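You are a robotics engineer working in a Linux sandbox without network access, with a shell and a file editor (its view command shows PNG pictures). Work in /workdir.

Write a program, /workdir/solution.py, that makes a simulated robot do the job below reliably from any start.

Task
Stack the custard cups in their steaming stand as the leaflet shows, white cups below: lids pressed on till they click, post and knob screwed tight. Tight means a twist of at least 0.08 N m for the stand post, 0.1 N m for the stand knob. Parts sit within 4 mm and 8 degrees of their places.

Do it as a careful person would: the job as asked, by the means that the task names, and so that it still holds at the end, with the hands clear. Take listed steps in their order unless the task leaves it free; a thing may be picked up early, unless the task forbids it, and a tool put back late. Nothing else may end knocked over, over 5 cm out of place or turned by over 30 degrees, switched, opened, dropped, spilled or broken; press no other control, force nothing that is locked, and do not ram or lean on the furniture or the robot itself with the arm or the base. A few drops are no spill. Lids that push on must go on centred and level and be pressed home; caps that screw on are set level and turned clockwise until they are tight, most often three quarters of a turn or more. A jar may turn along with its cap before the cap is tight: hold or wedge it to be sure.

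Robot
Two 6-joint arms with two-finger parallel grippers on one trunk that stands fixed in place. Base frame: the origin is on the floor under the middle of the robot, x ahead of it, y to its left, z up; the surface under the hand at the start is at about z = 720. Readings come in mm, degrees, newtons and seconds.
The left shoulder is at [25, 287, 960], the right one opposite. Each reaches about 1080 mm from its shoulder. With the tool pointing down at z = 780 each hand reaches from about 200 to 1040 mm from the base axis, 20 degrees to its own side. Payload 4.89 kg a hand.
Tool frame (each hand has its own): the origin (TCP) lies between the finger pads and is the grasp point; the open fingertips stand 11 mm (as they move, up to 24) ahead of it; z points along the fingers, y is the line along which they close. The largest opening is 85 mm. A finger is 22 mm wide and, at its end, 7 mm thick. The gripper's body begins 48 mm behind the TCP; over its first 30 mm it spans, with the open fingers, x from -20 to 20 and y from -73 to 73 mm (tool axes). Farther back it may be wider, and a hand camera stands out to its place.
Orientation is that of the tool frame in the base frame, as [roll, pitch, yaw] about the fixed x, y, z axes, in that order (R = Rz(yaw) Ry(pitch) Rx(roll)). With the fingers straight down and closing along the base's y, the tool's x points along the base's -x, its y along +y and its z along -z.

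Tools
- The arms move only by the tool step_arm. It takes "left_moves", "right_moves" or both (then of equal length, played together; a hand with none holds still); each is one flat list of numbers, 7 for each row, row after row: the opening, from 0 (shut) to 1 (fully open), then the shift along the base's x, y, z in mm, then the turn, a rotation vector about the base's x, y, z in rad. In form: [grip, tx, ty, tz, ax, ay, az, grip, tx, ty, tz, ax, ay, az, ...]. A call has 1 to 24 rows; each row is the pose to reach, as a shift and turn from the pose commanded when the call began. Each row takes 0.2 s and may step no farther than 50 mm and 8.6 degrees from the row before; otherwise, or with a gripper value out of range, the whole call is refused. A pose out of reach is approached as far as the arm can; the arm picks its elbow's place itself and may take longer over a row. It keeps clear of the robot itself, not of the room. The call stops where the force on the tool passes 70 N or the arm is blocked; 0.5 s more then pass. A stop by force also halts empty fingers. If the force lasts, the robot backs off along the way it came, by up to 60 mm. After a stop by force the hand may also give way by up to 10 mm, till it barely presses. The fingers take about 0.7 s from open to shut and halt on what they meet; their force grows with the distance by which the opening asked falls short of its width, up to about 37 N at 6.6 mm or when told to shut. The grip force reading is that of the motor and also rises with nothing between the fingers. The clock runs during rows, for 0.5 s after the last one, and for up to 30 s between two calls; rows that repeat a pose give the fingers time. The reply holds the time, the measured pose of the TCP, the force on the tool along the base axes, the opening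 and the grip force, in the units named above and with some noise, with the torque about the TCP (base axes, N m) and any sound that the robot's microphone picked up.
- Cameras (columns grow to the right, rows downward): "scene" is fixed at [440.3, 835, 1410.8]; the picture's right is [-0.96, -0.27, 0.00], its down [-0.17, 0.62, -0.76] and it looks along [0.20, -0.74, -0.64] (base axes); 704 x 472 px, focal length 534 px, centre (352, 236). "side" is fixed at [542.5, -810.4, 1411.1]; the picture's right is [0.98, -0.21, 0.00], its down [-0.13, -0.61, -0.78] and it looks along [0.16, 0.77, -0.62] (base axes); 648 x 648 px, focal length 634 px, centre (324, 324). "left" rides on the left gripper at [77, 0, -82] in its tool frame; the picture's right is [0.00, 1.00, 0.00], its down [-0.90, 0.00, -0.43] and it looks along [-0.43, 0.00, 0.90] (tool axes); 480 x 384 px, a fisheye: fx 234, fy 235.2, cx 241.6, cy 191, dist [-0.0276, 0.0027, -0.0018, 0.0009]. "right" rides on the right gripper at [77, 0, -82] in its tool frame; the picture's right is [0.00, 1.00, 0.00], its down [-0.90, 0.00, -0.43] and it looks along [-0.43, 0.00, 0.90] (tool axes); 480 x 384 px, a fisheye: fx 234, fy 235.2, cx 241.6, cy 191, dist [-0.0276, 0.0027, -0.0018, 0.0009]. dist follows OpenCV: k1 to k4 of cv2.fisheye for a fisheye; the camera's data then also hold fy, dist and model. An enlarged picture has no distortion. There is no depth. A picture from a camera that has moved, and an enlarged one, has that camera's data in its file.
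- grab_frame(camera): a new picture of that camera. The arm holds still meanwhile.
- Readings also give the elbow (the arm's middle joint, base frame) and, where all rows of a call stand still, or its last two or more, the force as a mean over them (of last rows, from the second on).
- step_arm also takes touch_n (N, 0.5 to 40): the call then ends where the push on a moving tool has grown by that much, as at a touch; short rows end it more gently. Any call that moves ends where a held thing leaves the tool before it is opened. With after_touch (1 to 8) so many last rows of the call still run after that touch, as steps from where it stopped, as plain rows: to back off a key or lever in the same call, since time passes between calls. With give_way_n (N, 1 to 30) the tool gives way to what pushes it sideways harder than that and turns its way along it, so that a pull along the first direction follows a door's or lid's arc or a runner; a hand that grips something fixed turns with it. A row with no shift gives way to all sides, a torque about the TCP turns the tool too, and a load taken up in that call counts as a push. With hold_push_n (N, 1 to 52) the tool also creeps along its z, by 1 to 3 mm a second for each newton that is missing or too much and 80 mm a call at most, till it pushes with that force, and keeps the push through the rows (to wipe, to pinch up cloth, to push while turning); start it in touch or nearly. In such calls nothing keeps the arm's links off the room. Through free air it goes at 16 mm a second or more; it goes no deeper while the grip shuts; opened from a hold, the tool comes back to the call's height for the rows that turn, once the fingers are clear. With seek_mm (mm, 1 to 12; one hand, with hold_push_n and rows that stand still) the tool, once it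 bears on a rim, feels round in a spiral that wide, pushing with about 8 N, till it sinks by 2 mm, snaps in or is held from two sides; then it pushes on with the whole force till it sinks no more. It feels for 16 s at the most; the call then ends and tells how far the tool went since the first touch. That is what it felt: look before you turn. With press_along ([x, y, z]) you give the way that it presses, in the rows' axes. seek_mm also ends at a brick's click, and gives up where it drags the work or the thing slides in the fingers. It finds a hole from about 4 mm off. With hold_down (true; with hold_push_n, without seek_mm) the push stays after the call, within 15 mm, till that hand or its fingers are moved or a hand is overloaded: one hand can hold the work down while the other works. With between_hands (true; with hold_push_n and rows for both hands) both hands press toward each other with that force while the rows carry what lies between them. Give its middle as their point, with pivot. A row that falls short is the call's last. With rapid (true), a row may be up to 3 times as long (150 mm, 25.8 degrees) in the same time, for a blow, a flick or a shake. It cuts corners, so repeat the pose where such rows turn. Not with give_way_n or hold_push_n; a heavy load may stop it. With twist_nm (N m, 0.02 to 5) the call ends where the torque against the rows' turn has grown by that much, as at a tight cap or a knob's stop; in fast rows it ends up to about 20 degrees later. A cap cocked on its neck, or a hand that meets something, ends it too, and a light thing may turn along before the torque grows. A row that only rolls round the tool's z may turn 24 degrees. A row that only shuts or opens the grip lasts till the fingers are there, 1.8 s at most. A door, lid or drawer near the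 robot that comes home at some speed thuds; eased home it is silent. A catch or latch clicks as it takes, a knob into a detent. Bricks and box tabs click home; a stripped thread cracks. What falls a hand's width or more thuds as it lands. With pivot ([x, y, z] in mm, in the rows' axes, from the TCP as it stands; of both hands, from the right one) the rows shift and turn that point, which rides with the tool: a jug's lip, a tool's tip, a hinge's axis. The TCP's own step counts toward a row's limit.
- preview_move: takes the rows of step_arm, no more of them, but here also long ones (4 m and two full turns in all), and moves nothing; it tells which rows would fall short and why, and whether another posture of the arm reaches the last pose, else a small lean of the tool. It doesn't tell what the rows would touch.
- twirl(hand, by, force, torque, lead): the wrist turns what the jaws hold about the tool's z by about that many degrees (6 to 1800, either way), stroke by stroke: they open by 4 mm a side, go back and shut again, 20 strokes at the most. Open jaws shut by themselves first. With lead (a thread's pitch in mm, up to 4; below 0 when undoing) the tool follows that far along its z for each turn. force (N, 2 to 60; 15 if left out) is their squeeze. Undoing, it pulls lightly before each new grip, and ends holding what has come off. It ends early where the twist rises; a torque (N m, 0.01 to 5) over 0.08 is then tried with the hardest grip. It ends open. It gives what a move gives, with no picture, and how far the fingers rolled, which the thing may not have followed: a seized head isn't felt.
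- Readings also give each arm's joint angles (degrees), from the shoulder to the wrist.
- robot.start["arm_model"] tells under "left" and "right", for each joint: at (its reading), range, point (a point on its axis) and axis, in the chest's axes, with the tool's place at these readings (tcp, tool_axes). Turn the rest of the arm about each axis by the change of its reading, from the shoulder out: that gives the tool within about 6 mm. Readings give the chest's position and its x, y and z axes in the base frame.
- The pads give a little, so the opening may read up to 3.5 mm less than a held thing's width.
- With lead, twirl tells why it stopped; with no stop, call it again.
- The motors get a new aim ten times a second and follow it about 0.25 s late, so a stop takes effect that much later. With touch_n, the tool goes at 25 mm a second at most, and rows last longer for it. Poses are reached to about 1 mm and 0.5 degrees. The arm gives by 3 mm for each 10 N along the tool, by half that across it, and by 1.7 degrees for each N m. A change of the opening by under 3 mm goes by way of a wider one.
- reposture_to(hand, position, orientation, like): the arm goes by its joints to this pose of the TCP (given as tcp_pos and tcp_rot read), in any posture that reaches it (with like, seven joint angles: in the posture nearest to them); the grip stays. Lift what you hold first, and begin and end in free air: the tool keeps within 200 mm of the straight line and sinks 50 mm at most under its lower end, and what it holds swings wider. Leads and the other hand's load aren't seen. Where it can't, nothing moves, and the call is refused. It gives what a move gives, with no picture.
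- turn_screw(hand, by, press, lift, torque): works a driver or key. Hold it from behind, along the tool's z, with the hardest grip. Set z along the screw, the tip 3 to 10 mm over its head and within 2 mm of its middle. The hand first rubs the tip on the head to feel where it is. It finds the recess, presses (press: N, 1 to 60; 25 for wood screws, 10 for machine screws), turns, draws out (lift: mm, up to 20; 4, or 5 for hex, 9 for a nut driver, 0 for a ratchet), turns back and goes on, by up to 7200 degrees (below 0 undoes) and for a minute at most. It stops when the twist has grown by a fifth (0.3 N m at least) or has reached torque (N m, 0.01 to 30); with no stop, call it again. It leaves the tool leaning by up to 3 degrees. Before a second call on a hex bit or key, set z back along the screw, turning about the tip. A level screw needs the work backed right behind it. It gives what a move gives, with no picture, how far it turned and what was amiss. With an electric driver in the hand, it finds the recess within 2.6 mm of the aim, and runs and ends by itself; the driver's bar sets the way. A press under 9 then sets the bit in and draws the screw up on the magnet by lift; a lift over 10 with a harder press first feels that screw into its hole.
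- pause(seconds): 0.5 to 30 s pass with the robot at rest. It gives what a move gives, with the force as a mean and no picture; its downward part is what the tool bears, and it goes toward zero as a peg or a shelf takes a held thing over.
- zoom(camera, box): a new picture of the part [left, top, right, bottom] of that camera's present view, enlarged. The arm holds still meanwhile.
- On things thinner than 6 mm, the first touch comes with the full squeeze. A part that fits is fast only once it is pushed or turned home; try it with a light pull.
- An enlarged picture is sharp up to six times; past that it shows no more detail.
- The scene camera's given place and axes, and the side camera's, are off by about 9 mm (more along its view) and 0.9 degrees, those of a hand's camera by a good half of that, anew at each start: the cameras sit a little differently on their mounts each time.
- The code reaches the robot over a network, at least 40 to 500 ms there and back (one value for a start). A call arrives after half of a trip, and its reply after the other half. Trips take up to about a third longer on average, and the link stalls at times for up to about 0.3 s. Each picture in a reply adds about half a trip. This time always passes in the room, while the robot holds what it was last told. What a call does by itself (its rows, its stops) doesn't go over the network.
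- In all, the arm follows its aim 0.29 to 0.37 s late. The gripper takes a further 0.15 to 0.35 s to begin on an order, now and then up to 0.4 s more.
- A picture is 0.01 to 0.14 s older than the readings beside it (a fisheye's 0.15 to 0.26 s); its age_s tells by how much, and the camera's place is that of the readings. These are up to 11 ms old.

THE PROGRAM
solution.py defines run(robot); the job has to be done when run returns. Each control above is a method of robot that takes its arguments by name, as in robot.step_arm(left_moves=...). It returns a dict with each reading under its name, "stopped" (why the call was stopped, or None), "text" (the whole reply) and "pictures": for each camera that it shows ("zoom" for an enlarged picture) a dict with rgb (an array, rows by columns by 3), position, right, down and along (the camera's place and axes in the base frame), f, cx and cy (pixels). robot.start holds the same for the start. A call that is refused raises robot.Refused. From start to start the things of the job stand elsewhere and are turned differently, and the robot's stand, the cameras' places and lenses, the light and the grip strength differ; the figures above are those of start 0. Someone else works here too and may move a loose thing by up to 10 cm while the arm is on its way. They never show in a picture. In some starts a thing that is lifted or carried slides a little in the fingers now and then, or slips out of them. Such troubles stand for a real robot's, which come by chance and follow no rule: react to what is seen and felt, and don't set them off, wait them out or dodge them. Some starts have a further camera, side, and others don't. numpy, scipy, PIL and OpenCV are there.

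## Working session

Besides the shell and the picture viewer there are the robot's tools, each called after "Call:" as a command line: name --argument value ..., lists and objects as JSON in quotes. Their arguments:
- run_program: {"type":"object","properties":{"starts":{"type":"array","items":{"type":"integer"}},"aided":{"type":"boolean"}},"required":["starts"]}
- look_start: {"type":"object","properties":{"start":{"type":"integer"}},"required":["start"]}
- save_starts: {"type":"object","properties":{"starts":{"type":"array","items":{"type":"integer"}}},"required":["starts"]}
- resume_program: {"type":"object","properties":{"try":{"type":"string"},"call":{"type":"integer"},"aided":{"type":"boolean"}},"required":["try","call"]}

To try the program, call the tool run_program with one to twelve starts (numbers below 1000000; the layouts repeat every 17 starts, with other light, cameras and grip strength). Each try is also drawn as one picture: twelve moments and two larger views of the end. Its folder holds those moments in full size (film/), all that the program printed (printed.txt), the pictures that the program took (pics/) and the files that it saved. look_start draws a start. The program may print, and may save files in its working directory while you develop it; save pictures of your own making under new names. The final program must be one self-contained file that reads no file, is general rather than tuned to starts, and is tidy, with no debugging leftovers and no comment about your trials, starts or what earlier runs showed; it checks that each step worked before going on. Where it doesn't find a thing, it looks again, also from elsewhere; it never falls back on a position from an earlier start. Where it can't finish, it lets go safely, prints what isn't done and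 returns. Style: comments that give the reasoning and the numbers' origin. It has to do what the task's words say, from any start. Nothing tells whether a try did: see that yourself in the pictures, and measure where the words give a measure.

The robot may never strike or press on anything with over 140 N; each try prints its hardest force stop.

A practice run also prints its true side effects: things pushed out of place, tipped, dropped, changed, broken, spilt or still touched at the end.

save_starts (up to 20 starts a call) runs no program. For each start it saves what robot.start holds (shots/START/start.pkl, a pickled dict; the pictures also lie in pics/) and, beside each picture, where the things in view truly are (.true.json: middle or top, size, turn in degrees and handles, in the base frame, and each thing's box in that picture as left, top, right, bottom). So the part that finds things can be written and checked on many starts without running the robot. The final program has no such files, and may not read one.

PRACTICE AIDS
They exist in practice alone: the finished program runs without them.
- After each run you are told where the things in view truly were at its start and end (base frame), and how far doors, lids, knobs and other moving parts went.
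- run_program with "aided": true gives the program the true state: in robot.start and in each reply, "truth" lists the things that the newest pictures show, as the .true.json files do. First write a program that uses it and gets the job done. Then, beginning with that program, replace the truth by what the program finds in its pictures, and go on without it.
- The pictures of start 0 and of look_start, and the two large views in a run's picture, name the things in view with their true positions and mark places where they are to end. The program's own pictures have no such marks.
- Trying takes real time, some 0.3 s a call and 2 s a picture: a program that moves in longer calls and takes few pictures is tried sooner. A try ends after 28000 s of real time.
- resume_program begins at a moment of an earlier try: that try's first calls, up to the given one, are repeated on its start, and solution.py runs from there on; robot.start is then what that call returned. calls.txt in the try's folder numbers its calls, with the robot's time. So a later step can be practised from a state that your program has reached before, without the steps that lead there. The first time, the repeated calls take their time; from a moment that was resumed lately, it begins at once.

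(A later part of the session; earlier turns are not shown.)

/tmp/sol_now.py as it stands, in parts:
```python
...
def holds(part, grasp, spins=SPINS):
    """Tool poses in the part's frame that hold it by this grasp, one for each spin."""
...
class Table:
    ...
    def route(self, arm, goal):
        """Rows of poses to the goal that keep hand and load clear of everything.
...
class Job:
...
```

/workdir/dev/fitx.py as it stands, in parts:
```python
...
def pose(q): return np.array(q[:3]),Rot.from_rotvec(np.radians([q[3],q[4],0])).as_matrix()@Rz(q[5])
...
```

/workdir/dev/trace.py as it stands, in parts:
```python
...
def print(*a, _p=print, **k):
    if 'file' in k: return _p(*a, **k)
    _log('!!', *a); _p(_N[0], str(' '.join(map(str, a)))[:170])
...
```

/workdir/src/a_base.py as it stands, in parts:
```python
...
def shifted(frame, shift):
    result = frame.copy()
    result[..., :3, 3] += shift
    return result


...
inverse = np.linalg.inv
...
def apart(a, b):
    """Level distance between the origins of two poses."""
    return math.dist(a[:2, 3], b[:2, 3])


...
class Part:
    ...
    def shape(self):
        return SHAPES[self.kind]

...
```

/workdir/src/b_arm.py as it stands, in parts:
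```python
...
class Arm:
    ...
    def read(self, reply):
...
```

```bash
cd /workdir && cat dev/trace.py && cat dev/build.sh && cat dev/load.py && ls runs | tail -15 && ls runs/014_start37 | head -30 && grep -n -i -B14 -A6 "not in the fingers" runs/014_start37/trace.txt | head -80
```

```text
# ================= development tracing (not part of the final program)
import pickle, time, traceback, os
cv2.setNumThreads(1)
np.set_printoptions(precision=1, suppress=True, linewidth=200)
_T = open('trace.txt', 'w'); _N = [0, 0.0]; _JOB = [None]
def _log(*a): print(f'{_N[0]:4d} {_N[1]:6.1f}', *a, file=_T, flush=True)
class _Spy:
    def __init__(s, robot): s._r = robot; s.start = robot.start; s.Refused = robot.Refused
    def __getattr__(s, name):
        f = getattr(s._r, name)
        def call(**k):
            r = f(**k); _N[0] += 1; _N[1] = r.get('clock', _N[1])
            if name == 'zoom': return r
            side = 'left' if 'left_moves' in k else 'right' if 'right_moves' in k else k.get('hand', 'left')
            rows = k.get(side + '_moves'); opt = {a: b for a, b in k.items() if 'moves' not in a and a != 'press_along'}
            extra = {a: b for a, b in r.items() if not a.startswith('stopped') and a not in ('text', 'pictures', 'clock', 'stopped', 'truth', 'chest position', 'chest axes') and not a.startswith(('left_', 'right_', 'left j', 'right j'))}
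            _log('   ', name, side[0], f'{len(rows)//7}r g{rows[-7]*85:.0f}' if rows else '', opt or '', np.array(r[side + '_tcp_pos']), 'F', np.array(r.get(side + '_mean force', r[side + '_ft_force'])), 'T', r[side + '_wrist_torque'], 'o', r[side + '_opening'], r[side + '_gripper_force'], (r['stopped'] or '').replace('the force on the tool changed by as much as was asked', 'TOUCH').split('; the commanded')[0], extra or '')
            if 'click' in r['text'] or 'sound' in r['text']: _log('     TEXT', ' | '.join(l for l in r['text'].split('\n') if not l.startswith(('left', 'right', 'chest', 'clock')))[:500])
            return r
        return call
def _short(x):
    if isinstance(x, Part): return f'{x.name}@{x.pose[:3,3]}t{tilt(x.pose):.1f}y{bearing(x.pose[:3,0]):.1f}q{x.quality:.2f}'
    if isinstance(x, Arm): return x.side
    if isinstance(x, Plan): return f'plan({x.arm.side},{_short(x.part)},{x.grasp.lean},{x.spin:.0f},{x.cost:.1f})'
    if isinstance(x, np.ndarray): return str(x[:3, 3]) if x.shape == (4, 4) else str(x)
    if isinstance(x, (list, tuple)): return '[' + ','.join(map(_short, x)) + ']'
    if isinstance(x, float): return f'{x:.2f}'
    return str(x)
def _wrap(name):
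    f = getattr(Job, name)
    def g(self, *a, **k):
        _log('>', name, *map(_short, a)); r = f(self, *a, **k)
        if name in ('survey', 'chart'): _log('<', name, _short(self.table.parts))
        elif name == 'calibrate': _log('<', name, (a[0].mount - MOUNT)[:3, 3])
        elif r is not None: _log('<', name, _short(r))
        if name in ('stack_next', 'screw', 'prepare', 'press_lid'): _save(self)
        return r
    setattr(Job, name, g)
def _save(job):
    pickle.dump(dict(stack=[(p.kind, p.pose, p.finish) for p in job.stack], loose=[(p.kind, p.pose, p.finish) for p in job.table.loose], level=job.table.level, behind=job.table.behind,
                     mounts=[a.mount for a in job.arms], busy=job.busy and job.busy.side, fast=[job.stack.index(p) for p in job.fast if p in job.stack], extra=getattr(job, '_extra', None)), open(f'state_{_N[0]:04d}.pkl', 'wb'))
for _n in [n for n, f in vars(Job).items() if callable(f) and n not in ('__init__', 'travel', 'next_place', 'work', 'sweep', 'press', 'release', 'park', 'proceed', 'rise', 'over', 'top_tier', 'undone', 'leads', 'overview', 'settle')]: _wrap(_n)
_fit0 = fit; _Q = [0]
def _draw(v, parts, others):
    im = v.lens['rgb'][:, :, ::-1].copy()
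    for u in v.pixels(shown_outline(parts, v, others)[0]): cv2.circle(im, (int(u[0] * 16), int(u[1] * 16)), 14, (255, 0, 255), -1, cv2.LINE_AA, 4)
    cv2.imwrite(f'v{v.n:04d}.jpg', im)
def fit(parts, views, spread, frame=None, others=(), scales=THOROUGH):
    before = parts[0].pose; q = _fit0(parts, views, spread, frame, others, scales)
    v = views[-1] if views else None
    if v is not None and getattr(v, 'n', None) and not _Q[0] and (scales != FINE or max(spread) < 4):
        _log('      fit', len(parts), len(views), _short(parts[0]), 'd', parts[0].pose[:3, 3] - before[:3, 3]); _draw(v, parts, others)
    return q
_seek0 = seek
def seek(part, views, reach, others):
    _Q[0] = 1; r = _seek0(part, views, reach, others); _Q[0] = 0
    _log('      seek', len(views), reach, _short(r), 'd', r.middle - part.middle); _draw(views[-1], [r], [o for o in others if o is not part])
    return r
_look0 = Arm.look
def _look(self, parts, margin):
    v = _look0(self, parts, margin); v.n = _N[0]
    pickle.dump(dict(side=self.side, lens={k: x for k, x in v.lens.items() if k != 'rgb'}, tool=v.tool, opening=v.opening, mount=self.mount, parts=[(p.kind, p.pose) for p in parts],
                     others=[(p.kind, p.pose) for p in _JOB[0].table.parts if p not in parts]), open(f'v{v.n:04d}.pkl', 'wb'))
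    return v
Arm.look = _look
_init0 = Job.__init__
def _init(self, robot): _JOB[0] = self; _init0(self, robot)
Job.__init__ = _init
_run0 = run
def print(*a, _p=print, **k):
    if 'file' in k: return _p(*a, **k)
    _log('!!', *a); _p(_N[0], str(' '.join(map(str, a)))[:170])
def run(robot):
    try: _run0(_Spy(robot))
    except BaseException as e:
        _log(traceback.format_exc()); print('FAILED', _N, repr(e)[:200])
    print('stacked', len(_JOB[0].stack), 'cpu', round(time.process_time()))
#!/bin/bash
cd /workdir; cat src/[a-z]_*.py "$@" > solution.py; python -m pyflakes solution.py 2>/dev/null; python -c "import ast;ast.parse(open('solution.py').read())"; wc -l solution.py
import sys,os,glob,pickle,json,time,types
os.environ["OPENBLAS_NUM_THREADS"]="1"
import numpy as np, cv2; cv2.setNumThreads(1)
np.set_printoptions(precision=2,suppress=True,linewidth=200)
src=''.join(open(f).read() for f in sorted(glob.glob('/workdir/src/[a-z]_*.py')))
open('/tmp/sol_now.py','w').write(src)
exec(compile(src,'/tmp/sol_now.py','exec'),globals())
class FakeArm:
    def __init__(s,side): s.side=side; s.mount=MOUNT
def loadrun(r):
    L=pickle.load(open(f'/workdir/runs/{r}/log.pkl','rb')); arms={s:FakeArm(s) for s in ('left','right')}; out=[]
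    for l in L:
        a=arms[l['side']]; a.pose=l['tool']; a.opening=l['opening']; v=View(l['pic'],a); v.tag=l['tag']; out.append(v)
    return arms,out
def truth(n):
    T={}
    n=n%17; best=None
    for f in glob.glob(f'/workdir/shots/{n}/pics/*.true.json'):
        for t in json.load(open(f))['things']: T[(t['name'],tuple(t['centre']))]=t
    return list(T.values())
def draw(view,parts,others=(),k=2,col=(255,0,255)):
    im=cv2.resize(view.lens['rgb'][:,:,::-1],None,fx=k,fy=k,interpolation=cv2.INTER_CUBIC)
    for p in parts:
        P,_=shown_outline([p],view,others)
        for u in view.pixels(P): cv2.circle(im,(int((u[0]*k+(k-1)/2)*16),int((u[1]*k+(k-1)/2)*16)),16,col,-1,cv2.LINE_AA,4)
    return im
RUNS=['006_start6','007_start2']+[f'008_start{n}' for n in (4,7,9,12,13,17,20,27,31,33)]
def runviews(r):
    """n -> View (with .parts,.others as they were thought to be when the picture was taken)"""
    d=f'/workdir/runs/{r}'; calls=[l.split() for l in open(d+'/calls.txt') if l[0].isdigit()]
    z=[int(c[0]) for c in calls if c[-1]=='zoom']; pics=sorted(glob.glob(d+'/pics/*_zoom.png'),key=lambda f:int(f.split('/')[-1].split('_')[0])); out={}
    for n,f in zip(z,pics):
        if not os.path.exists(f'{d}/v{n:04d}.pkl'): continue
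        s=pickle.load(open(f'{d}/v{n:04d}.pkl','rb')); a=FakeArm(s.get('side','?')); a.pose=s['tool']; a.opening=s['opening']; a.mount=s['mount']
        class Lazy(dict):
            def __missing__(self,k):
                if k=='rgb': self[k]=cv2.imread(self['file'])[:,:,::-1].copy(); return self[k]
                raise KeyError(k)
        v=View(Lazy(s['lens'],file=f),a); v.n=n; v.run=r
        v.parts=[Part(p[0],p[1]) for p in s['parts']]; v.others=[Part(p[0],p[1]) for p in s['others']]; v.calibrated=not np.allclose(a.mount,MOUNT)
        out[n]=v
    return out
def zooms(r):
    d=f'/workdir/runs/{r}'; calls=[l.split() for l in open(d+'/calls.txt') if l[0].isdigit()]
    z=[int(c[0]) for c in calls if c[-1]=='zoom']; pics=sorted(glob.glob(d+'/pics/*_zoom.png'),key=lambda f:int(f.split('/')[-1].split('_')[0])); return dict(zip(z,pics))
def surveys(r):
    """list of (views, result line) for each survey in a traced run; cameras uncalibrated (nominal mount)"""
    Zs=zooms(r); out=[]; side={}; pos={}; start=None; arms={s:FakeArm(s) for s in 'lr'}
    for l in open(f'/workdir/runs/{r}/trace.txt'):
        w=l.split()
        if len(w)<4 or not w[0].isdigit(): continue
        if w[2]=='step_arm': side[int(w[0])+1]=w[3]; pos[int(w[0])+1]=[float(x) for x in l.split('[')[1].split(']')[0].split()]
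        if w[2:4]==['>','survey']: start=int(w[0])
        if w[2:4]==['<','survey']:
            vs=[]
            for n in Zs:
                if start<n<=int(w[0]):
                    j=json.load(open(Zs[n][:-4]+'.json')); j['rgb']=cv2.imread(Zs[n])[:,:,::-1].copy()
                    a=arms[side[n]]; a.pose=pointing(pos[n],lean=10); a.opening=85; v=View(j,a); v.n=n; vs.append(v)
            out.append((vs,l))
    return out
def sets():
    for r,vs,F in pickle.load(open('/workdir/dev/sets.pkl','rb')):
        arms={s:FakeArm(s) for s in 'lr'}; V=[]
        for lens,side,tool,op in vs:
            a=arms[side]; a.pose=tool; a.opening=op; V.append(View(lens,a))
        yield r,V,F
012_start44
012_start45
012_start47
012_start49
013_start6
014_start34
014_start37
014_start38
014_start40
014_start44
014_start45
014_start47
014_start49
014_start53
014_start58
calls.txt
film.png
printed.txt
solution.py
state_0039.pkl
state_0056.pkl
state_0068.pkl
trace.txt
v0013.jpg
v0013.pkl
v0015.jpg
v0015.pkl
v0017.jpg
v0017.pkl
v0019.jpg
v0019.pkl
v0022.jpg
v0022.pkl
v0024.jpg
v0024.pkl
v0028.jpg
v0028.pkl
v0030.jpg
v0030.pkl
v0032.jpg
v0032.pkl
v0034.jpg
v0034.pkl
v0037.jpg
v0037.pkl
114-  72  280.5       seek 2 4 tier@[874.4 316.  728. ]t0.2y-58.5q0.34 d [ 0.  0. -0.]
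115-  72  280.5       fit 1 2 tier@[874.3 315.9 728. ]t0.0y-58.5q0.34 d [-0.1 -0.1  0. ]
116-  73  293.0     step_arm l 3r g42 {'touch_n': 4} [867.3 315.1 786.6] F [ 0.7 -0.5  0.1] T [0.01, 0.02, 0.01] o 42.6 0.1  
117-  73  293.0 < close_in True
118-  73  293.0 > grip plan(left,tier@[874.3 315.9 728. ]t0.0y-58.5q0.34,35,60,7.3)
119-  74  295.6     step_arm l 4r g18  [867.2 315.4 786.7] F [0.1 0.1 0.2] T [0.2, -0.05, 0.0] o 26.1 38.7  
120-  75  297.3     step_arm l 5r g18  [866.9 315.2 816.1] F [-0.3 -0.9 -1.3] T [-0.03, 0.0, 0.02] o 26.1 38.7  
121-  75  297.3 < take left
122-  76  302.6     step_arm l 19r g18  [ 919.    58.9 1009.1] F [ 0.1 -0.1 -1.3] T [0.02, -0.07, 0.0] o 24.0 37.5  
123-  76  302.6 > sight_stand left post@[876.4 107.7 744.1]t0.0y0.0q0.40
124-  77  302.6       fit 2 1 pierced foot@[875.3 107.9 728. ]t0.0y0.0q0.42 d [-1.1  0.2  0. ]
125-  78  305.2     step_arm l 8r g18  [868.7 109.  981. ] F [-0.1 -0.  -2. ] T [0.03, -0.07, -0.01] o 24.0 37.9  
126-  78  305.2 > sight_load left
127-  79  305.2       fit 1 1 tier@[874.4 107.9 922.5]t1.1y-107.1q0.05 d [-1.6 -0.2  0.2]
128:  79  305.2 !! Setback with 2 parts stacked: the tier is not in the fingers as it was
129-  79  305.2 > recover
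130-  79  305.2 > free_hand
131-  80  308.1     step_arm l 5r g18  [ 868.7  108.6 1011.7] F [-0.1 -0.5 -1.9] T [-0.01, -0.02, -0.02] o 24.0 37.5  
132-  80  308.1 > set_down left <generator object Job.free_hand.<locals>.<genexpr> at 0x7f6694d26b60>
133-  80  308.1 !! Setback with 2 parts stacked: the tier cannot be set down as it is held
134-  80  308.1 > recover
```

View /workdir/runs/014_start37/v0079.jpg

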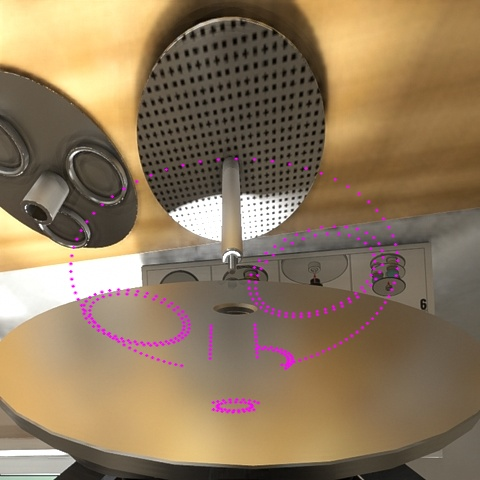

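```bash
cd /workdir && for s in 38 44 49; do grep -B8 "not in the fingers" runs/014_start$s/trace.txt | head -9 | cut -c1-170; echo; done; cat dev/mont.py; cat dev/mock.py
```

```text
  89  349.8     step_arm l 5r g18  [924.8 348.3 814.5] F [-0.1 -1.  -1.2] T [-0.02, 0.02, 0.04] o 26.0 34.2  
  89  349.8 < take left
  90  354.7     step_arm l 16r g18  [ 930.5  103.9 1007.6] F [-0.1 -0.2 -1.2] T [-0.01, -0.05, -0.01] o 25.7 33.6  
  90  354.7 > sight_stand left post@[891.2 149.6 744.1]t0.0y0.0q0.38
  91  354.7       fit 2 1 pierced foot@[889.9 150.  728. ]t0.0y0.0q0.43 d [-1.3  0.4  0. ]
  92  357.6     step_arm l 8r g18  [886.  147.5 978.4] F [ 0.3 -0.1 -1.4] T [0.03, -0.02, 0.0] o 25.7 33.6  
  92  357.6 > sight_load left
  93  357.6       fit 1 1 tier@[886.7 147.4 919.8]t10.2y-109.7q0.09 d [-6.   0.9 -2.2]
  93  357.6 !! Setback with 2 parts stacked: the tier is not in the fingers as it was

  91  368.2     step_arm l 5r g18  [925.4 396.9 818.5] F [ 0.5  0.4 -1.8] T [-0.03, 0.0, 0.02] o 26.0 34.3  
  91  368.2 < take left
  92  374.0     step_arm l 19r g18  [ 938.5  158.3 1010.1] F [-0.3 -0.3 -1.1] T [-0.01, -0.01, 0.03] o 25.6 33.9  
  92  374.0 > sight_stand left post@[898.5 207.9 744.1]t0.0y0.0q0.39
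  93  374.0       fit 2 1 pierced foot@[898.4 208.1 728. ]t0.0y0.0q0.34 d [-0.   0.2  0. ]
  94  377.1     step_arm l 8r g18  [891.7 209.3 982.8] F [-0.4  0.6 -1.6] T [-0.01, -0.03, 0.0] o 25.6 33.8  
  94  377.1 > sight_load left
  95  377.1       fit 1 1 tier@[899.9 208.3 925.8]t0.6y-17.8q0.06 d [-0.7 -0.2  2.7]
  95  377.1 !! Setback with 2 parts stacked: the tier is not in the fingers as it was

  84  354.4     step_arm l 5r g18  [842.3 392.5 818. ] F [ 0.5  0.9 -1.6] T [0.01, 0.02, 0.04] o 26.1 28.9  
  84  354.4 < take left
  85  360.3     step_arm l 21r g18  [ 870.2   90.6 1012.3] F [-0.  -0.1 -1.4] T [-0.02, -0.01, -0.01] o 24.7 25.2  
  85  360.3 > sight_stand left post@[828.8 139.6 744.1]t0.0y0.0q0.39
  86  360.3       fit 2 1 pierced foot@[828.5 140.  728. ]t0.0y0.0q0.35 d [-0.3  0.4  0. ]
  87  363.2     step_arm l 8r g18  [821.8 139.2 981.5] F [-0.4 -0.4 -1.5] T [0.02, -0.03, -0.04] o 24.7 24.5  
  87  363.2 > sight_load left
  88  363.2       fit 1 1 tier@[825.4 138.9 921.6]t4.3y-19.4q0.05 d [-3.1  0.2 -0.2]
  88  363.2 !! Setback with 2 parts stacked: the tier is not in the fingers as it was

import sys, cv2, numpy as np
# usage: mont.py out cols size files...
out,cols,size=sys.argv[1],int(sys.argv[2]),int(sys.argv[3]); ims=[]
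for f in sys.argv[4:]:
    im=cv2.imread(f); s=size/max(im.shape[:2]); im=cv2.resize(im,None,fx=s,fy=s,interpolation=cv2.INTER_AREA if s<1 else cv2.INTER_CUBIC)
    cv2.putText(im,f.split('/')[-1][:14],(3,14),0,0.45,(0,0,255),1); ims.append(im)
h=max(i.shape[0] for i in ims); w=max(i.shape[1] for i in ims)
ims=[cv2.copyMakeBorder(i,0,h-i.shape[0],0,w-i.shape[1],0) for i in ims]
while len(ims)%cols: ims.append(np.zeros_like(ims[0]))
cv2.imwrite(out,np.vstack([np.hstack(ims[i:i+cols]) for i in range(0,len(ims),cols)]))
# kinematic mock: tests flow and planning, not vision or physics
exec(open('/workdir/dev/load.py').read())
import traceback
LAY=pickle.load(open('/workdir/dev/layouts.pkl','rb'))
class Refused(Exception): pass
class Mock:
    Refused=Refused
    def __init__(s,n):
        s.start=pickle.load(open(f'/workdir/shots/{n}/start.pkl','rb')); s.state={k:v for k,v in s.start.items()}; s.t=0; s.calls=0; s.pics=0; s.notes=[]; s.high=0
    def reply(s,stopped=None,text=''): s.calls+=1; return dict(s.state,stopped=stopped,text=text,heard=text)
    def step_arm(s,**k):
        side='left' if 'left_moves' in k else 'right'; arm=[a for a in s.job.arms if a.side==side][0]
        rows=np.array(k[side+'_moves']).reshape(-1,7); assert len(rows)<=24 and 0<=rows[:,0].min() and rows[:,0].max()<=1
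        P0=arm.pose; last=P0
        for r in rows:
            P=pose(P0[:3,3]+r[1:4],Rotation.from_rotvec(r[4:]).as_matrix()@P0[:3,:3]); d=math.dist(P[:3,3],last[:3,3])
            assert d<=50 and np.degrees(Rotation.from_matrix(P[:3,:3]@last[:3,:3].T).magnitude())<8.6
            sp,roll,_=arm.posture(P)
            if (sp<0 or abs(roll)>174) and s.calls>2: s.notes.append(f'reach{len(s.job.stack)}:{sp:.0f},{roll:.0f}')
            s.t+=max(.2,d/25 if 'touch_n' in k else 0); last=P
        s.t+=0.8; stopped=None; o=rows[-1,0]*85
        if 'touch_n' in k and arm.load: last=shifted(last,Z*(4 if apart(last,s.job.stack[0].pose)<100 else 12)); stopped='as was asked'
        for p in s.job.table.parts:
          for g in p.shape.grasps:
            if math.dist((p.pose@(0,0,g.height,1))[:3],last[:3,3])<30 and abs(o-max(0,g.width-8))<.3: o=g.width
        if arm.load: o=arm.grasp.width; s.high=max(s.high,(last@arm.hold)[2,3]-BOARD if apart(last,s.job.stack[0].pose)>250 and len(s.job.stack)>0 else 0)
        s.state.update({side+'_tcp_pos':last[:3,3],side+'_tcp_rot':Rotation.from_matrix(last[:3,:3]).as_euler('xyz',degrees=True),side+'_opening':o})
        return s.reply(stopped,'snap' if k.get('hold_push_n',0)>11 else '')
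    def zoom(s,camera,box): s.pics+=1; return dict(s.reply(),pictures={'zoom':s.start['pictures'][camera]})
    def twirl(s,**k): s.t+=85; return s.reply('the twist rose')
def fit(*a,**k): return 0.4
def locate(p,*a,**k): p.quality=0.4; return 0.4
def seek(p,*a): return Part(p.kind,p.pose,'',0.4)
def hand_eye(*a): return 0.2
def ground_part(*a): pass
def find_parts(views,known,kinds):
    if views[0].arm is None: return [Part(*p) for p in LAY[N] if p[0] in kinds]
    return [p for p in WORLD if p not in known]
_ci=Job.close_in
def ci(self,plan): part=plan.part; LOG.append(f"{part.kind[:2]}:{plan.arm.side[0]}{plan.grasp.lean}/{plan.cost:.0f}"); return _ci(self,plan)
Job.close_in=ci
for N in (map(int,sys.argv[1:]) if sys.argv[1:] else sorted(LAY)):
    if N not in LAY: continue
    WORLD=[Part(*p) for p in LAY[N]]; LOG=[]; r=Mock(N); r.job=Job(r); t0=time.time()
    try: r.job.work()
    except Exception: print(traceback.format_exc()[-400:])
    print(N,'stack',len(r.job.stack),'t',round(r.t),'calls',r.calls,'high',round(r.high),'cpu',round(time.time()-t0),' '.join(LOG),sorted(set(r.notes))[:6],flush=True)
```

```bash
cd /workdir && cat > dev/t_route.py <<'EOF'
exec(open('/workdir/dev/load.py').read())
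def replay(run,state,vn,vn2,n):
    st=pickle.load(open(f'/workdir/runs/{run}/{state}','rb'))
    class R: start=pickle.load(open(f'/workdir/shots/{n%17}/start.pkl','rb'))
    job=Job(R); T=job.table
    T.stack[:]=[Part(*p) for p in st['stack']]; T.loose=[Part(*p) for p in st['loose']]; T.level=st['level']; T.behind=st['behind']
    a=pickle.load(open(f'/workdir/runs/{run}/v{vn:04d}.pkl','rb')); b=pickle.load(open(f'/workdir/runs/{run}/v{vn2:04d}.pkl','rb'))
    return job,a,b
job,a,b=replay('014_start37','state_0068.pkl',77,79,37)
T=job.table; arm=job.arms[0]
tier=min((p for p in T.loose if p.kind=='tier'),key=lambda p:abs(p.pose[1,3]-316))
g=[g for g in tier.shape.grasps if g.lean==35][0]
tool=tier.pose@holds(tier,g,60); arm.load,arm.grasp,arm.hold=tier,g,inverse(tool)@tier.pose; arm.grip=18
arm.aim=arm.pose=shifted(tool,Z*30)
post=T.stack[1]
for row in T.route(arm,a['tool']):
    P=row@arm.hold; print(P[:3,3],'axis to post',round(apart(P,post.pose)),'plate over post top',round(P[2,3]-887))
EOF
python dev/t_route.py
```

```text
[873.91 315.9  765.  ] axis to post 208 plate over post top -122
[873.91 315.9  778.  ] axis to post 208 plate over post top -109
[873.91 315.9  792.  ] axis to post 208 plate over post top -95
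[873.91 315.9  798.  ] axis to post 208 plate over post top -89
[875.58 307.7  798.  ] axis to post 200 plate over post top -89
[878.67 292.47 798.  ] axis to post 185 plate over post top -89
[883.43 269.03 825.55] axis to post 161 plate over post top -61
[888.2  245.6  863.02] axis to post 138 plate over post top -24
[892.95 222.16 900.49] axis to post 116 plate over post top 13
[897.71 198.73 900.49] axis to post 93 plate over post top 13
[902.47 175.29 900.49] axis to post 72 plate over post top 13
[907.23 151.86 890.49] axis to post 54 plate over post top 3
[911.98 128.42 853.02] axis to post 41 plate over post top -34
[916.74 104.99 840.49] axis to post 40 plate over post top -47
[921.49  81.55 875.43] axis to post 52 plate over post top -12
[924.82  65.15 912.9 ] axis to post 64 plate over post top 26
[926.25  58.12 950.37] axis to post 70 plate over post top 63
[926.25  58.12 950.37] axis to post 70 plate over post top 63
```

```bash
cd /workdir && grep -n "!!" runs/014_start53/trace.txt | cut -c1-150; awk '$1>=172 && $1<=205' runs/014_start53/trace.txt | cut -c1-200
```

```text
329: 182  559.3 !! Setback with 7 parts stacked: the left arm was stopped: it fell short of its goal
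342: 190  577.2 !! Setback with 8 parts stacked: the left arm was stopped: it fell short of its goal
355: 198  594.6 !! Setback with 8 parts stacked: the left arm was stopped: it fell short of its goal
368: 206  611.9 !! Setback with 8 parts stacked: the left arm was stopped: it fell short of its goal
381: 214  629.4 !! Setback with 8 parts stacked: the left arm was stopped: it fell short of its goal
394: 222  646.3 !! Setback with 8 parts stacked: the left arm was stopped: it fell short of its goal
395: 222  646.3 !! Not done: press home the yellow lid, stack the yellow lid, stack the tier, stack the brown cup, stack the brown cup, stack the brow
401: 226  656.9 !! stacked 8 cpu 124
 172  539.8     step_arm l 3r g76 {'touch_n': 4} [ 635.5 -197.   750.2] F [ 0.7 -0.7  1.1] T [0.0, -0.01, -0.01] o 76.3 0.1  
 172  539.8 < close_in True
 172  539.8 > grip plan(left,yellow lid@[ 638.2 -198.2  728. ]t0.0y0.0q0.43,5,-30,3.1)
 173  542.0     step_arm l 4r g52  [ 635.5 -196.9  750.1] F [-0.1 -0.1  0. ] T [0.02, 0.01, -0.02] o 59.6 40.9  
 174  543.8     step_arm l 5r g52  [ 636.5 -197.5  779.7] F [ 0.6  0.4 -0.6] T [-0.01, 0.0, 0.02] o 59.6 40.9  
 174  543.8 < take left
 175  549.0     step_arm l 19r g52  [868.1  18.5 846.8] F [-0.2  0.2 -0.1] T [-0.03, -0.02, -0.03] o 59.6 40.6  
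 175  549.0 > sight_stand left white cup@[870.6  16.9 748.1]t0.0y0.4q0.27
 176  549.0       fit 7 1 pierced foot@[849.4  68.1 728. ]t0.0y0.9q0.32 d [0.3 0.3 0. ]
 176  549.0       fit 5 1 tier@[849.9  67.8 744.1]t0.0y173.0q0.30 d [-0.1  0.   0. ]
 176  549.0       fit 1 1 white cup@[870.6  18.1 748.1]t0.0y0.4q0.27 d [-0.1  0.8  0. ]
 176  549.0 > sight_load left
 177  549.0       fit 1 1 yellow lid@[870.3  16.6 824.8]t0.4y-9.9q0.51 d [-0.2  0.   0.1]
 177  549.0 > seat left [870.6  18.1 782.1] 8
 178  551.3     step_arm l 2r g52  [868.5  19.6 816.4] F [-0.6  0.4 -0.3] T [0.05, 0.0, -0.04] o 59.6 41.1  
 178  551.3 > lower left [870.6  18.1 782.1]
 179  553.0     step_arm l 2r g52 {'touch_n': 4} [868.7  19.2 804.1] F [-0.6  1.3  0.9] T [-0.04, 0.02, -0.01] o 59.6 41.3 stopped in row 2 (left hand): TOUCH {'heard': 'snap'}
 179  553.0 < lower -0.01
 180  555.0     step_arm l 6r g52 {'hold_push_n': 12} [868.9  19.4 803.9] F [-2.4  2.  10.4] T [-0.08, 0.13, -0.01] o 59.6 41.5  
 180  555.0 < seat True
 181  557.5     step_arm l 3r g76  [868.8  19.4 803.9] F [0.2 0.1 0.2] T [0.01, -0.01, -0.03] o 76.5 0.0  
 182  559.3     step_arm l 5r g76  [868.9  19.4 858. ] F [ 0.1 -1.2  0.3] T [-0.03, -0.01, 0.01] o 76.5 0.1  
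 182  559.3 !! Setback with 7 parts stacked: the left arm was stopped: it fell short of its goal
 182  559.3 > recover
 182  559.3 > free_hand
 183  561.1     step_arm l 3r g85  [868.8  19.4 858.5] F [ 0.1 -0.1 -0. ] T [-0.04, 0.01, -0.01] o 85.0 0.0  
 184  562.9     step_arm l 5r g85  [869.   19.6 909.5] F [ 0.4 -0.4  0.1] T [0.02, 0.02, 0.01] o 85.0 0.0  
 184  562.9 > hunt yellow lid@[871.   17.5 781.9]t0.2y-9.8q0.51
 185  565.1     step_arm l 7r g85  [885.   10.2 927.4] F [ 0.   0.1 -0.1] T [-0.05, 0.03, 0.02] o 85.0 0.0  
 186  565.1       seek 1 60 lid@[870.7  17.8 781.8]t1.1y-9.8q0.46 d [-0.2  0.3 -0.1]
 186  565.1 > press_lid yellow lid@[870.6  18.1 782.1]t0.0y0.0q0.46
 187  571.0     step_arm l 10r g0  [865.9  20.5 849.8] F [ 0.4 -0.9 -0.3] T [0.02, 0.05, 0.0] o 0.2 33.5  
 188  573.4     step_arm l 3r g0 {'touch_n': 4} [867.3  20.  820. ] F [-0.1  0.4  1.2] T [-0.02, 0.01, 0.0] o 0.2 33.8 stopped in row 3 (left hand): TOUCH 
 189  575.4     step_arm l 6r g0 {'hold_push_n': 25} [867.3  19.9 819.7] F [-3.9  1.8 19.1] T [0.07, 0.27, 0.01] o 0.2 32.2  
 190  577.2     step_arm l 5r g68  [868.3  19.8 863.5] F [ 0.2  0.  -0.6] T [0.02, 0.01, 0.01] o 69.0 0.0  
 190  577.2 !! Setback with 8 parts stacked: the left arm was stopped: it fell short of its goal
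 190  577.2 > recover
 190  577.2 > free_hand
 191  579.0     step_arm l 3r g79  [868.1  19.8 864. ] F [-0.1  0.1 -0. ] T [-0.02, 0.01, 0.04] o 79.3 0.1  
 192  580.8     step_arm l 5r g79  [868.2  19.8 915.4] F [ 0.3 -1.3  0.4] T [-0.02, 0.01, 0.02] o 79.3 0.2  
 192  580.8 > hunt yellow lid@[870.6  18.1 782.1]t0.0y0.0q0.46
 193  582.9     step_arm l 4r g85  [884.9  10.1 928.5] F [0.  0.2 0.2] T [-0.02, -0.01, 0.0] o 85.1 0.0  
 194  582.9       seek 1 60 lid@[871.7  18.4 781.7]t1.4y-0.0q0.46 d [ 1.2  0.3 -0.4]
 194  582.9 > press_lid yellow lid@[870.6  18.1 782.1]t0.0y0.0q0.46
 195  588.5     step_arm l 10r g0  [867.1  19.8 847.7] F [-0.1  0.  -0.5] T [0.0, 0.03, -0.01] o 0.1 33.3  
 196  590.8     step_arm l 3r g0 {'touch_n': 4} [867.   19.6 820. ] F [-0.2 -0.2  1.6] T [0.0, 0.05, 0.02] o 0.1 33.9 stopped in row 3 (left hand): TOUCH 
 197  592.8     step_arm l 6r g0 {'hold_push_n': 25} [867.1  19.5 819.7] F [-3.9  1.6 19.2] T [0.13, 0.27, 0.04] o 0.1 32.0  
 198  594.6     step_arm l 5r g68  [866.8  19.6 863.8] F [ 0.5  0.  -0.6] T [0.0, 0.02, -0.03] o 68.6 0.0  
 198  594.6 !! Setback with 8 parts stacked: the left arm was stopped: it fell short of its goal
 198  594.6 > recover
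 198  594.6 > free_hand
 199  596.4     step_arm l 3r g79  [866.8  19.6 863.8] F [-0.   0.1  0.1] T [-0.01, -0.01, 0.02] o 79.2 0.1  
 200  598.2     step_arm l 5r g79  [866.1  19.5 914.9] F [ 0.1 -0.1 -0.6] T [-0.01, -0.02, 0.0] o 79.2 0.0  
 200  598.2 > hunt yellow lid@[870.6  18.1 782.1]t0.0y0.0q0.46
 201  600.2     step_arm l 4r g85  [884.7  10.  927.4] F [ 0.3 -0.2  0.3] T [0.02, 0.0, -0.02] o 85.1 0.1  
 202  600.2       seek 1 60 lid@[871.6  17.8 781.8]t0.9y0.0q0.46 d [ 1.  -0.3 -0.3]
 202  600.2 > press_lid yellow lid@[870.6  18.1 782.1]t0.0y0.0q0.46
 203  605.8     step_arm l 10r g0  [867.3  20.5 849.3] F [-0.6 -0.9 -0.1] T [0.0, 0.03, -0.02] o 0.2 34.3  
 204  608.0     step_arm l 3r g0 {'touch_n': 4} [867.2  20.4 819.9] F [-0.2 -0.1  0.7] T [0.01, 0.0, -0.01] o 0.2 32.4 stopped in row 3 (left hand): TOUCH 
 205  610.0     step_arm l 6r g0 {'hold_push_n': 25} [867.2  20.3 819.6] F [-4.4  1.7 19. ] T [0.09, 0.32, 0.02] o 0.2 32.0  
```

```bash
cd /workdir && grep -n "!!" runs/014_start40/trace.txt | cut -c1-150; awk '$1<=60' runs/014_start40/trace.txt | grep -v "fit 1 [234]" | cut -c1-220 | head -90
```

```text
52:  41  125.2 !! Setback with 1 parts stacked: the teal lid did not stay where it was seen
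86:  70  220.4 !! Setback with 1 parts stacked: the teal lid did not stay where it was seen
120:  99  315.8 !! Setback with 1 parts stacked: the teal lid did not stay where it was seen
154: 128  404.7 !! Setback with 1 parts stacked: the teal lid did not stay where it was seen
883: 512 1601.1 !! stacked 18 cpu 349
   0    0.0 > prepare
   1    3.0     step_arm l 11r g85  [ 499.6  561.7 1077.6] F [-0.4  0.1 -0.1] T [0.01, 0.0, -0.01] o 85.3 0.1  
   2    7.3     step_arm r 17r g85  [ 502.  -560.8 1077.8] F [ 1.  -0.3  0.4] T [-0.02, 0.0, -0.03] o 85.1 0.1  
   2    7.3 > survey
   3   15.3     step_arm r 15r g85  [ 390.7 -190.1 1062.1] F [0.1 0.2 0.1] T [0.01, 0.0, 0.02] o 85.1 0.1  
   5   18.9     step_arm r 12r g85  [ 393.4   70.6 1061.7] F [-0.1  0.2 -0.1] T [0.0, -0.01, 0.0] o 85.1 0.0  
   7   24.2     step_arm r 20r g85  [ 500.6 -562.1 1079.1] F [ 0.5  0.4 -0.1] T [-0.03, 0.01, 0.0] o 85.1 0.0  
   8   27.5     step_arm l 12r g85  [ 392.3  329.  1061.8] F [ 0.1 -0.3 -0.3] T [0.0, 0.0, -0.03] o 85.3 0.0  
  10   31.1     step_arm l 12r g85  [ 391.9  589.9 1059. ] F [-0.1  0.3  0. ] T [-0.02, -0.05, -0.04] o 85.3 0.1  
  11   31.1 < survey [pierced foot@[527.3 191.8 725.9]t0.0y-0.0q0.36,tier@[534.4 -12.9 722.4]t0.8y-59.4q0.32,tier@[531.8 398.8 731.4]t0.7y-60.0q0.32,cover@[339.  558.8 732. ]t1.7y0.0q0.31,teal lid@[ 308.5 -228.7  724.1]t
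  11   31.1 > calibrate left
  12   63.1     step_arm l 14r g85  [ 401.2  115.6 1058.9] F [-0.4 -0.8  0.6] T [0.01, 0.01, -0.01] o 85.3 0.1  
  13   66.5     step_arm l 13r g85  [404.5 -79.6 928.5] F [-0.1 -0.4 -0.5] T [0.02, 0.0, 0.0] o 85.3 0.0  
  15   70.4     step_arm l 13r g85  [285.5 -82.5 828.8] F [ 0.1  0.1 -0.2] T [0.0, 0.01, 0.0] o 85.3 0.0  
  17   74.9     step_arm l 16r g85  [ 333.6 -125.1  835.1] F [-0.1 -0.1 -0.1] T [-0.01, 0.0, 0.0] o 85.3 0.1  
  19   77.7     step_arm l 8r g85  [ 303.6 -127.4  799.1] F [0.2 0.  0.1] T [0.0, 0.02, -0.01] o 85.3 0.0  
  21   81.5     step_arm l 12r g85  [ 304.9 -125.5  798.7] F [-0.6 -0.5  0.4] T [0.02, -0.03, -0.01] o 85.3 0.0  
  22   84.6     step_arm l 11r g85  [ 304.4 -123.9  799.9] F [ 0.2  0.1 -0.2] T [-0.01, 0.04, 0.03] o 85.3 0.1  
  24   87.6     step_arm l 9r g85  [246.2 -73.3 857. ] F [-0.1  0.2  0.1] T [-0.03, 0.01, 0.0] o 85.3 0.0  
  25   87.6       fit 1 1 lid@[ 301.2 -126.8  731.8]t0.4y0.0q0.41 d [-3.4 -2.   8.6]
  25   87.6       fit 1 1 lid@[ 300.5 -124.1  732.3]t0.5y0.0q0.42 d [-4.1  0.7  9.1]
  25   87.6       fit 1 1 lid@[ 300.2 -126.8  735.3]t2.4y0.0q0.41 d [-4.3 -2.  12.1]
  25   87.6       fit 1 1 lid@[ 298.6 -127.2  733.8]t0.3y0.1q0.40 d [-5.9 -2.4 10.6]
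  25   87.6       fit 1 1 lid@[ 303.  -127.2  733.1]t0.9y0.2q0.42 d [-1.5 -2.5  9.8]
  25   87.6       fit 1 1 lid@[ 303.5 -128.2  732.6]t2.4y-0.1q0.40 d [-1.1 -3.4  9.4]
  25   87.6       fit 1 1 lid@[ 300.9 -128.5  728.6]t0.3y-0.0q0.41 d [-0.2 -0.3 -0.3]
  25   87.6       fit 1 1 lid@[ 301.  -128.   729.1]t0.2y-0.0q0.42 d [-0.   0.2  0.1]
  25   87.6       fit 1 1 lid@[ 300.9 -128.   730.1]t0.2y-0.0q0.40 d [-0.1  0.1  1.1]
  25   87.6       fit 1 1 lid@[ 301.  -128.2  729.1]t0.1y-0.0q0.40 d [-0.1 -0.1  0.1]
  25   87.6       fit 1 1 lid@[ 300.9 -128.1  729. ]t0.1y-0.0q0.42 d [-0.2  0.  -0. ]
  25   87.6       fit 1 1 lid@[ 301.1 -128.2  729.3]t0.2y-0.0q0.42 d [ 0.  -0.1  0.3]
  25   87.6 < calibrate [-3.3 -0.3  4.5]
  25   87.6 > calibrate right
  26   92.8     step_arm l 14r g85  [ 329.4  137.6 1082.5] F [-0.3  0.1 -0.3] T [-0.01, -0.02, -0.02] o 85.3 0.2  
  27   96.4     step_arm l 14r g85  [ 497.3  559.1 1081. ] F [ 0.1 -0.6  0.5] T [0.03, 0.02, 0.03] o 85.3 0.1  
  28  100.4     step_arm r 15r g85  [ 270.9  -86.2 1079.9] F [ 0.5 -0.3 -0.5] T [-0.02, 0.0, -0.01] o 85.1 0.1  
  29  104.2     step_arm r 15r g85  [169.2 124.4 931.3] F [ 0.1  0.1 -0.3] T [0.02, -0.02, 0.0] o 85.1 0.0  
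  31  108.1     step_arm r 13r g85  [251.   43.9 827.1] F [-0.1  0.1  0.1] T [-0.03, -0.01, -0.01] o 85.1 0.1  
  33  112.5     step_arm r 16r g85  [251.2 106.5 837.7] F [ 0.1  0.1 -0. ] T [0.01, 0.02, 0.05] o 85.1 0.0  
  35  115.4     step_arm r 8r g85  [270.   86.3 801. ] F [-0.2  0.2 -0.5] T [-0.02, -0.03, -0.02] o 85.1 0.1  
  37  119.1     step_arm r 12r g85  [269.9  86.4 802.2] F [ 0.3 -0.3  0.2] T [-0.02, -0.04, -0.02] o 85.1 0.1  
  38  122.1     step_arm r 11r g85  [269.7  86.3 801.5] F [ 0.1 -0.1  0.1] T [0.01, 0.0, 0.0] o 85.1 0.1  
  40  125.2     step_arm r 9r g85  [271.9   5.6 862. ] F [ 0.1 -0.2 -0.2] T [-0.02, -0.01, 0.01] o 85.1 0.1  
  41  125.2       fit 1 1 lid@[267.1  88.3 716.3]t3.0y0.1q0.40 d [-2.1  2.1 -8.8]
  41  125.2       fit 1 1 lid@[266.8  90.5 720.3]t14.4y0.7q0.41 d [-2.4  4.4 -4.8]
  41  125.2       fit 1 1 lid@[264.5  82.4 717.5]t3.8y-0.1q0.40 d [-4.7 -3.7 -7.6]
  41  125.2       fit 1 1 lid@[263.3  84.6 717.7]t13.3y0.5q0.42 d [-5.9 -1.5 -7.4]
  41  125.2       fit 1 1 lid@[270.   86.5 719.2]t3.2y0.0q0.40 d [ 0.8  0.4 -5.9]
  41  125.2       fit 1 1 lid@[268.6  88.3 718.7]t10.1y-0.2q0.37 d [-0.6  2.2 -6.4]
  41  125.2       fit 1 1 lid@[266.7  83.5 726.2]t5.9y-0.1q0.38 d [-0.9 -0.6  0.3]
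  41  125.2       fit 1 1 lid@[266.3  83.6 728.1]t6.3y-0.1q0.21 d [-1.3 -0.5  2.2]
  41  125.2 !! Setback with 1 parts stacked: the teal lid did not stay where it was seen
  41  125.2 > recover
  41  125.2 > free_hand
  42  127.6     step_arm r 3r g85  [271.9   5.6 862. ] F [-0.1 -0.2  0.2] T [0.03, 0.0, -0.01] o 85.1 0.0  
  43  129.4     step_arm r 5r g85  [271.3   5.8 910.7] F [-0.5 -0.3 -0.2] T [-0.02, 0.01, 0.02] o 85.1 0.1  
  43  129.4 > prepare
  44  130.9     step_arm l 3r g85  [ 500.   560.6 1079.8] F [-0.3 -0.6  0.4] T [0.02, 0.01, -0.04] o 85.3 0.0  
  45  134.5     step_arm r 13r g85  [ 358.3 -206.6 1081.6] F [ 0.4 -0.4  0.2] T [0.01, 0.03, -0.03] o 85.1 0.0  
  46  137.7     step_arm r 12r g85  [ 501.3 -556.7 1080.7] F [-0.4 -0.4  0.5] T [0.01, 0.0, -0.03] o 85.1 0.1  
  46  137.7 > survey
  47  147.1     step_arm r 15r g85  [ 392.1 -194.1 1056.6] F [ 0.5  0.2 -0.2] T [-0.02, 0.0, -0.01] o 85.1 0.1  
  49  150.7     step_arm r 12r g85  [ 392.5   69.9 1063.4] F [0.  0.5 0.2] T [0.02, 0.0, -0.03] o 85.1 0.2  
  51  156.0     step_arm r 20r g85  [ 497.7 -556.9 1079.4] F [-0.5  0.2 -0.2] T [-0.01, -0.02, -0.02] o 85.1 0.1  
  52  159.3     step_arm l 12r g85  [ 395.3  331.8 1057.5] F [-0.3 -0.2 -0.3] T [-0.02, 0.02, 0.0] o 85.3 0.1  
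  54  163.0     step_arm l 12r g85  [ 395.6  590.6 1061.5] F [0.2 0.3 0.3] T [0.02, 0.03, 0.01] o 85.3 0.1  
  55  163.0 < survey [pierced foot@[527.5 191.9 725.6]t0.1y0.0q0.37,tier@[534.1 -13.7 723.4]t0.9y-58.9q0.32,tier@[532.1 397.6 728.2]t0.1y-59.7q0.31,cover@[340.5 557.2 728.6]t1.1y0.0q0.31,yellow lid@[272.7 340.4 727.2]t1.
  55  163.0 > calibrate right
  56  191.8     step_arm l 7r g85  [ 498.1  556.4 1079.3] F [0.3 0.3 0.1] T [0.0, 0.01, 0.01] o 85.3 0.1  
  57  195.8     step_arm r 15r g85  [ 270.4  -91.2 1080.3] F [-0.5 -0.2  0.7] T [-0.02, 0.01, 0.06] o 85.1 0.1  
  58  199.4     step_arm r 14r g85  [170.7 128.  930.1] F [ 0.   0.2 -0.4] T [0.02, 0.03, -0.02] o 85.1 0.0  
  60  203.2     step_arm r 13r g85  [253.9  39.9 828.3] F [ 0.5 -0.1  0.1] T [0.03, 0.0, 0.03] o 85.1 0.0  
```

```bash
cd /workdir && cat > /tmp/pr.py <<'EOF'
import re,glob,sys
import numpy as np
for f in sorted(glob.glob('/workdir/runs/014_*/trace.txt')):
    L=[l for l in open(f) if 'step_arm' in l]
    pos=lambda l:np.array(l.split('} [')[-1].split('[')[0].split(']')[0].split() if '} [' in l else l.split('[')[1].split(']')[0].split(),float)
    out=[]
    for i,l in enumerate(L[:-2]):
        if "'hold_push_n': 12" in l:
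            F=l.split('F [')[1].split(']')[0].split()
            a,b,c=pos(l),pos(L[i+1]),pos(L[i+2]); out.append(f'F{F[2]} {b[2]-a[2]:.1f} {c[2]-a[2]-63:.1f} |')
    print(f.split('/')[-2],*out)
EOF
python /tmp/pr.py; sed -n 1,3p runs/014_start53/calls.txt; grep -E "^ *(180|181|182) " runs/014_start53/calls.txt | cut -c1-600
```

```text
014_start34 F10.2 0.1 -6.8 | F10.3 0.1 -7.1 | F10.4 0.1 -5.5 | F9.3 0.1 -6.0 | F9.7 0.1 -7.9 | F10. 0.1 -5.9 |
014_start37
014_start38
014_start40 F8.9 0.2 -5.0 | F10.7 0.0 -4.5 | F11.2 0.1 -5.3 | F10.1 0.1 -6.8 | F10.3 0.1 -3.4 | F9.9 0.2 -4.0 |
014_start44
014_start45 F10.5 0.1 -6.4 | F10.9 0.1 -5.9 | F10.3 0.0 -5.6 | F9.3 -0.6 -6.0 | F9.4 0.1 -6.2 | F8.5 0.3 -5.1 |
014_start47 F10.8 0.1 -6.5 | F11. 0.1 -6.7 | F10.4 0.1 -7.2 | F8.6 0.2 -6.4 | F10.1 0.1 -7.3 | F9.7 0.0 -5.6 |
014_start49
014_start53 F10.8 0.1 -7.0 | F10.4 0.0 -8.9 |
014_start58 F10.4 -0.3 -7.3 | F10.1 0.0 -7.2 | F10.4 0.0 -6.2 | F9.4 -0.9 -7.7 | F9.9 -0.7 -7.6 | F9.8 -0.7 -6.5 |
1 3.5 s step_arm
2 7.3 s step_arm
3 16.4 s step_arm
180 555.0 s step_arm
181 557.5 s step_arm
182 559.3 s step_arm
```

```bash
cd /workdir && python dev/mont.py /tmp/m.jpg 3 400 runs/014_start40/v00{30,32,34,36,39,41}.jpg
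```

```text
(no output)
```

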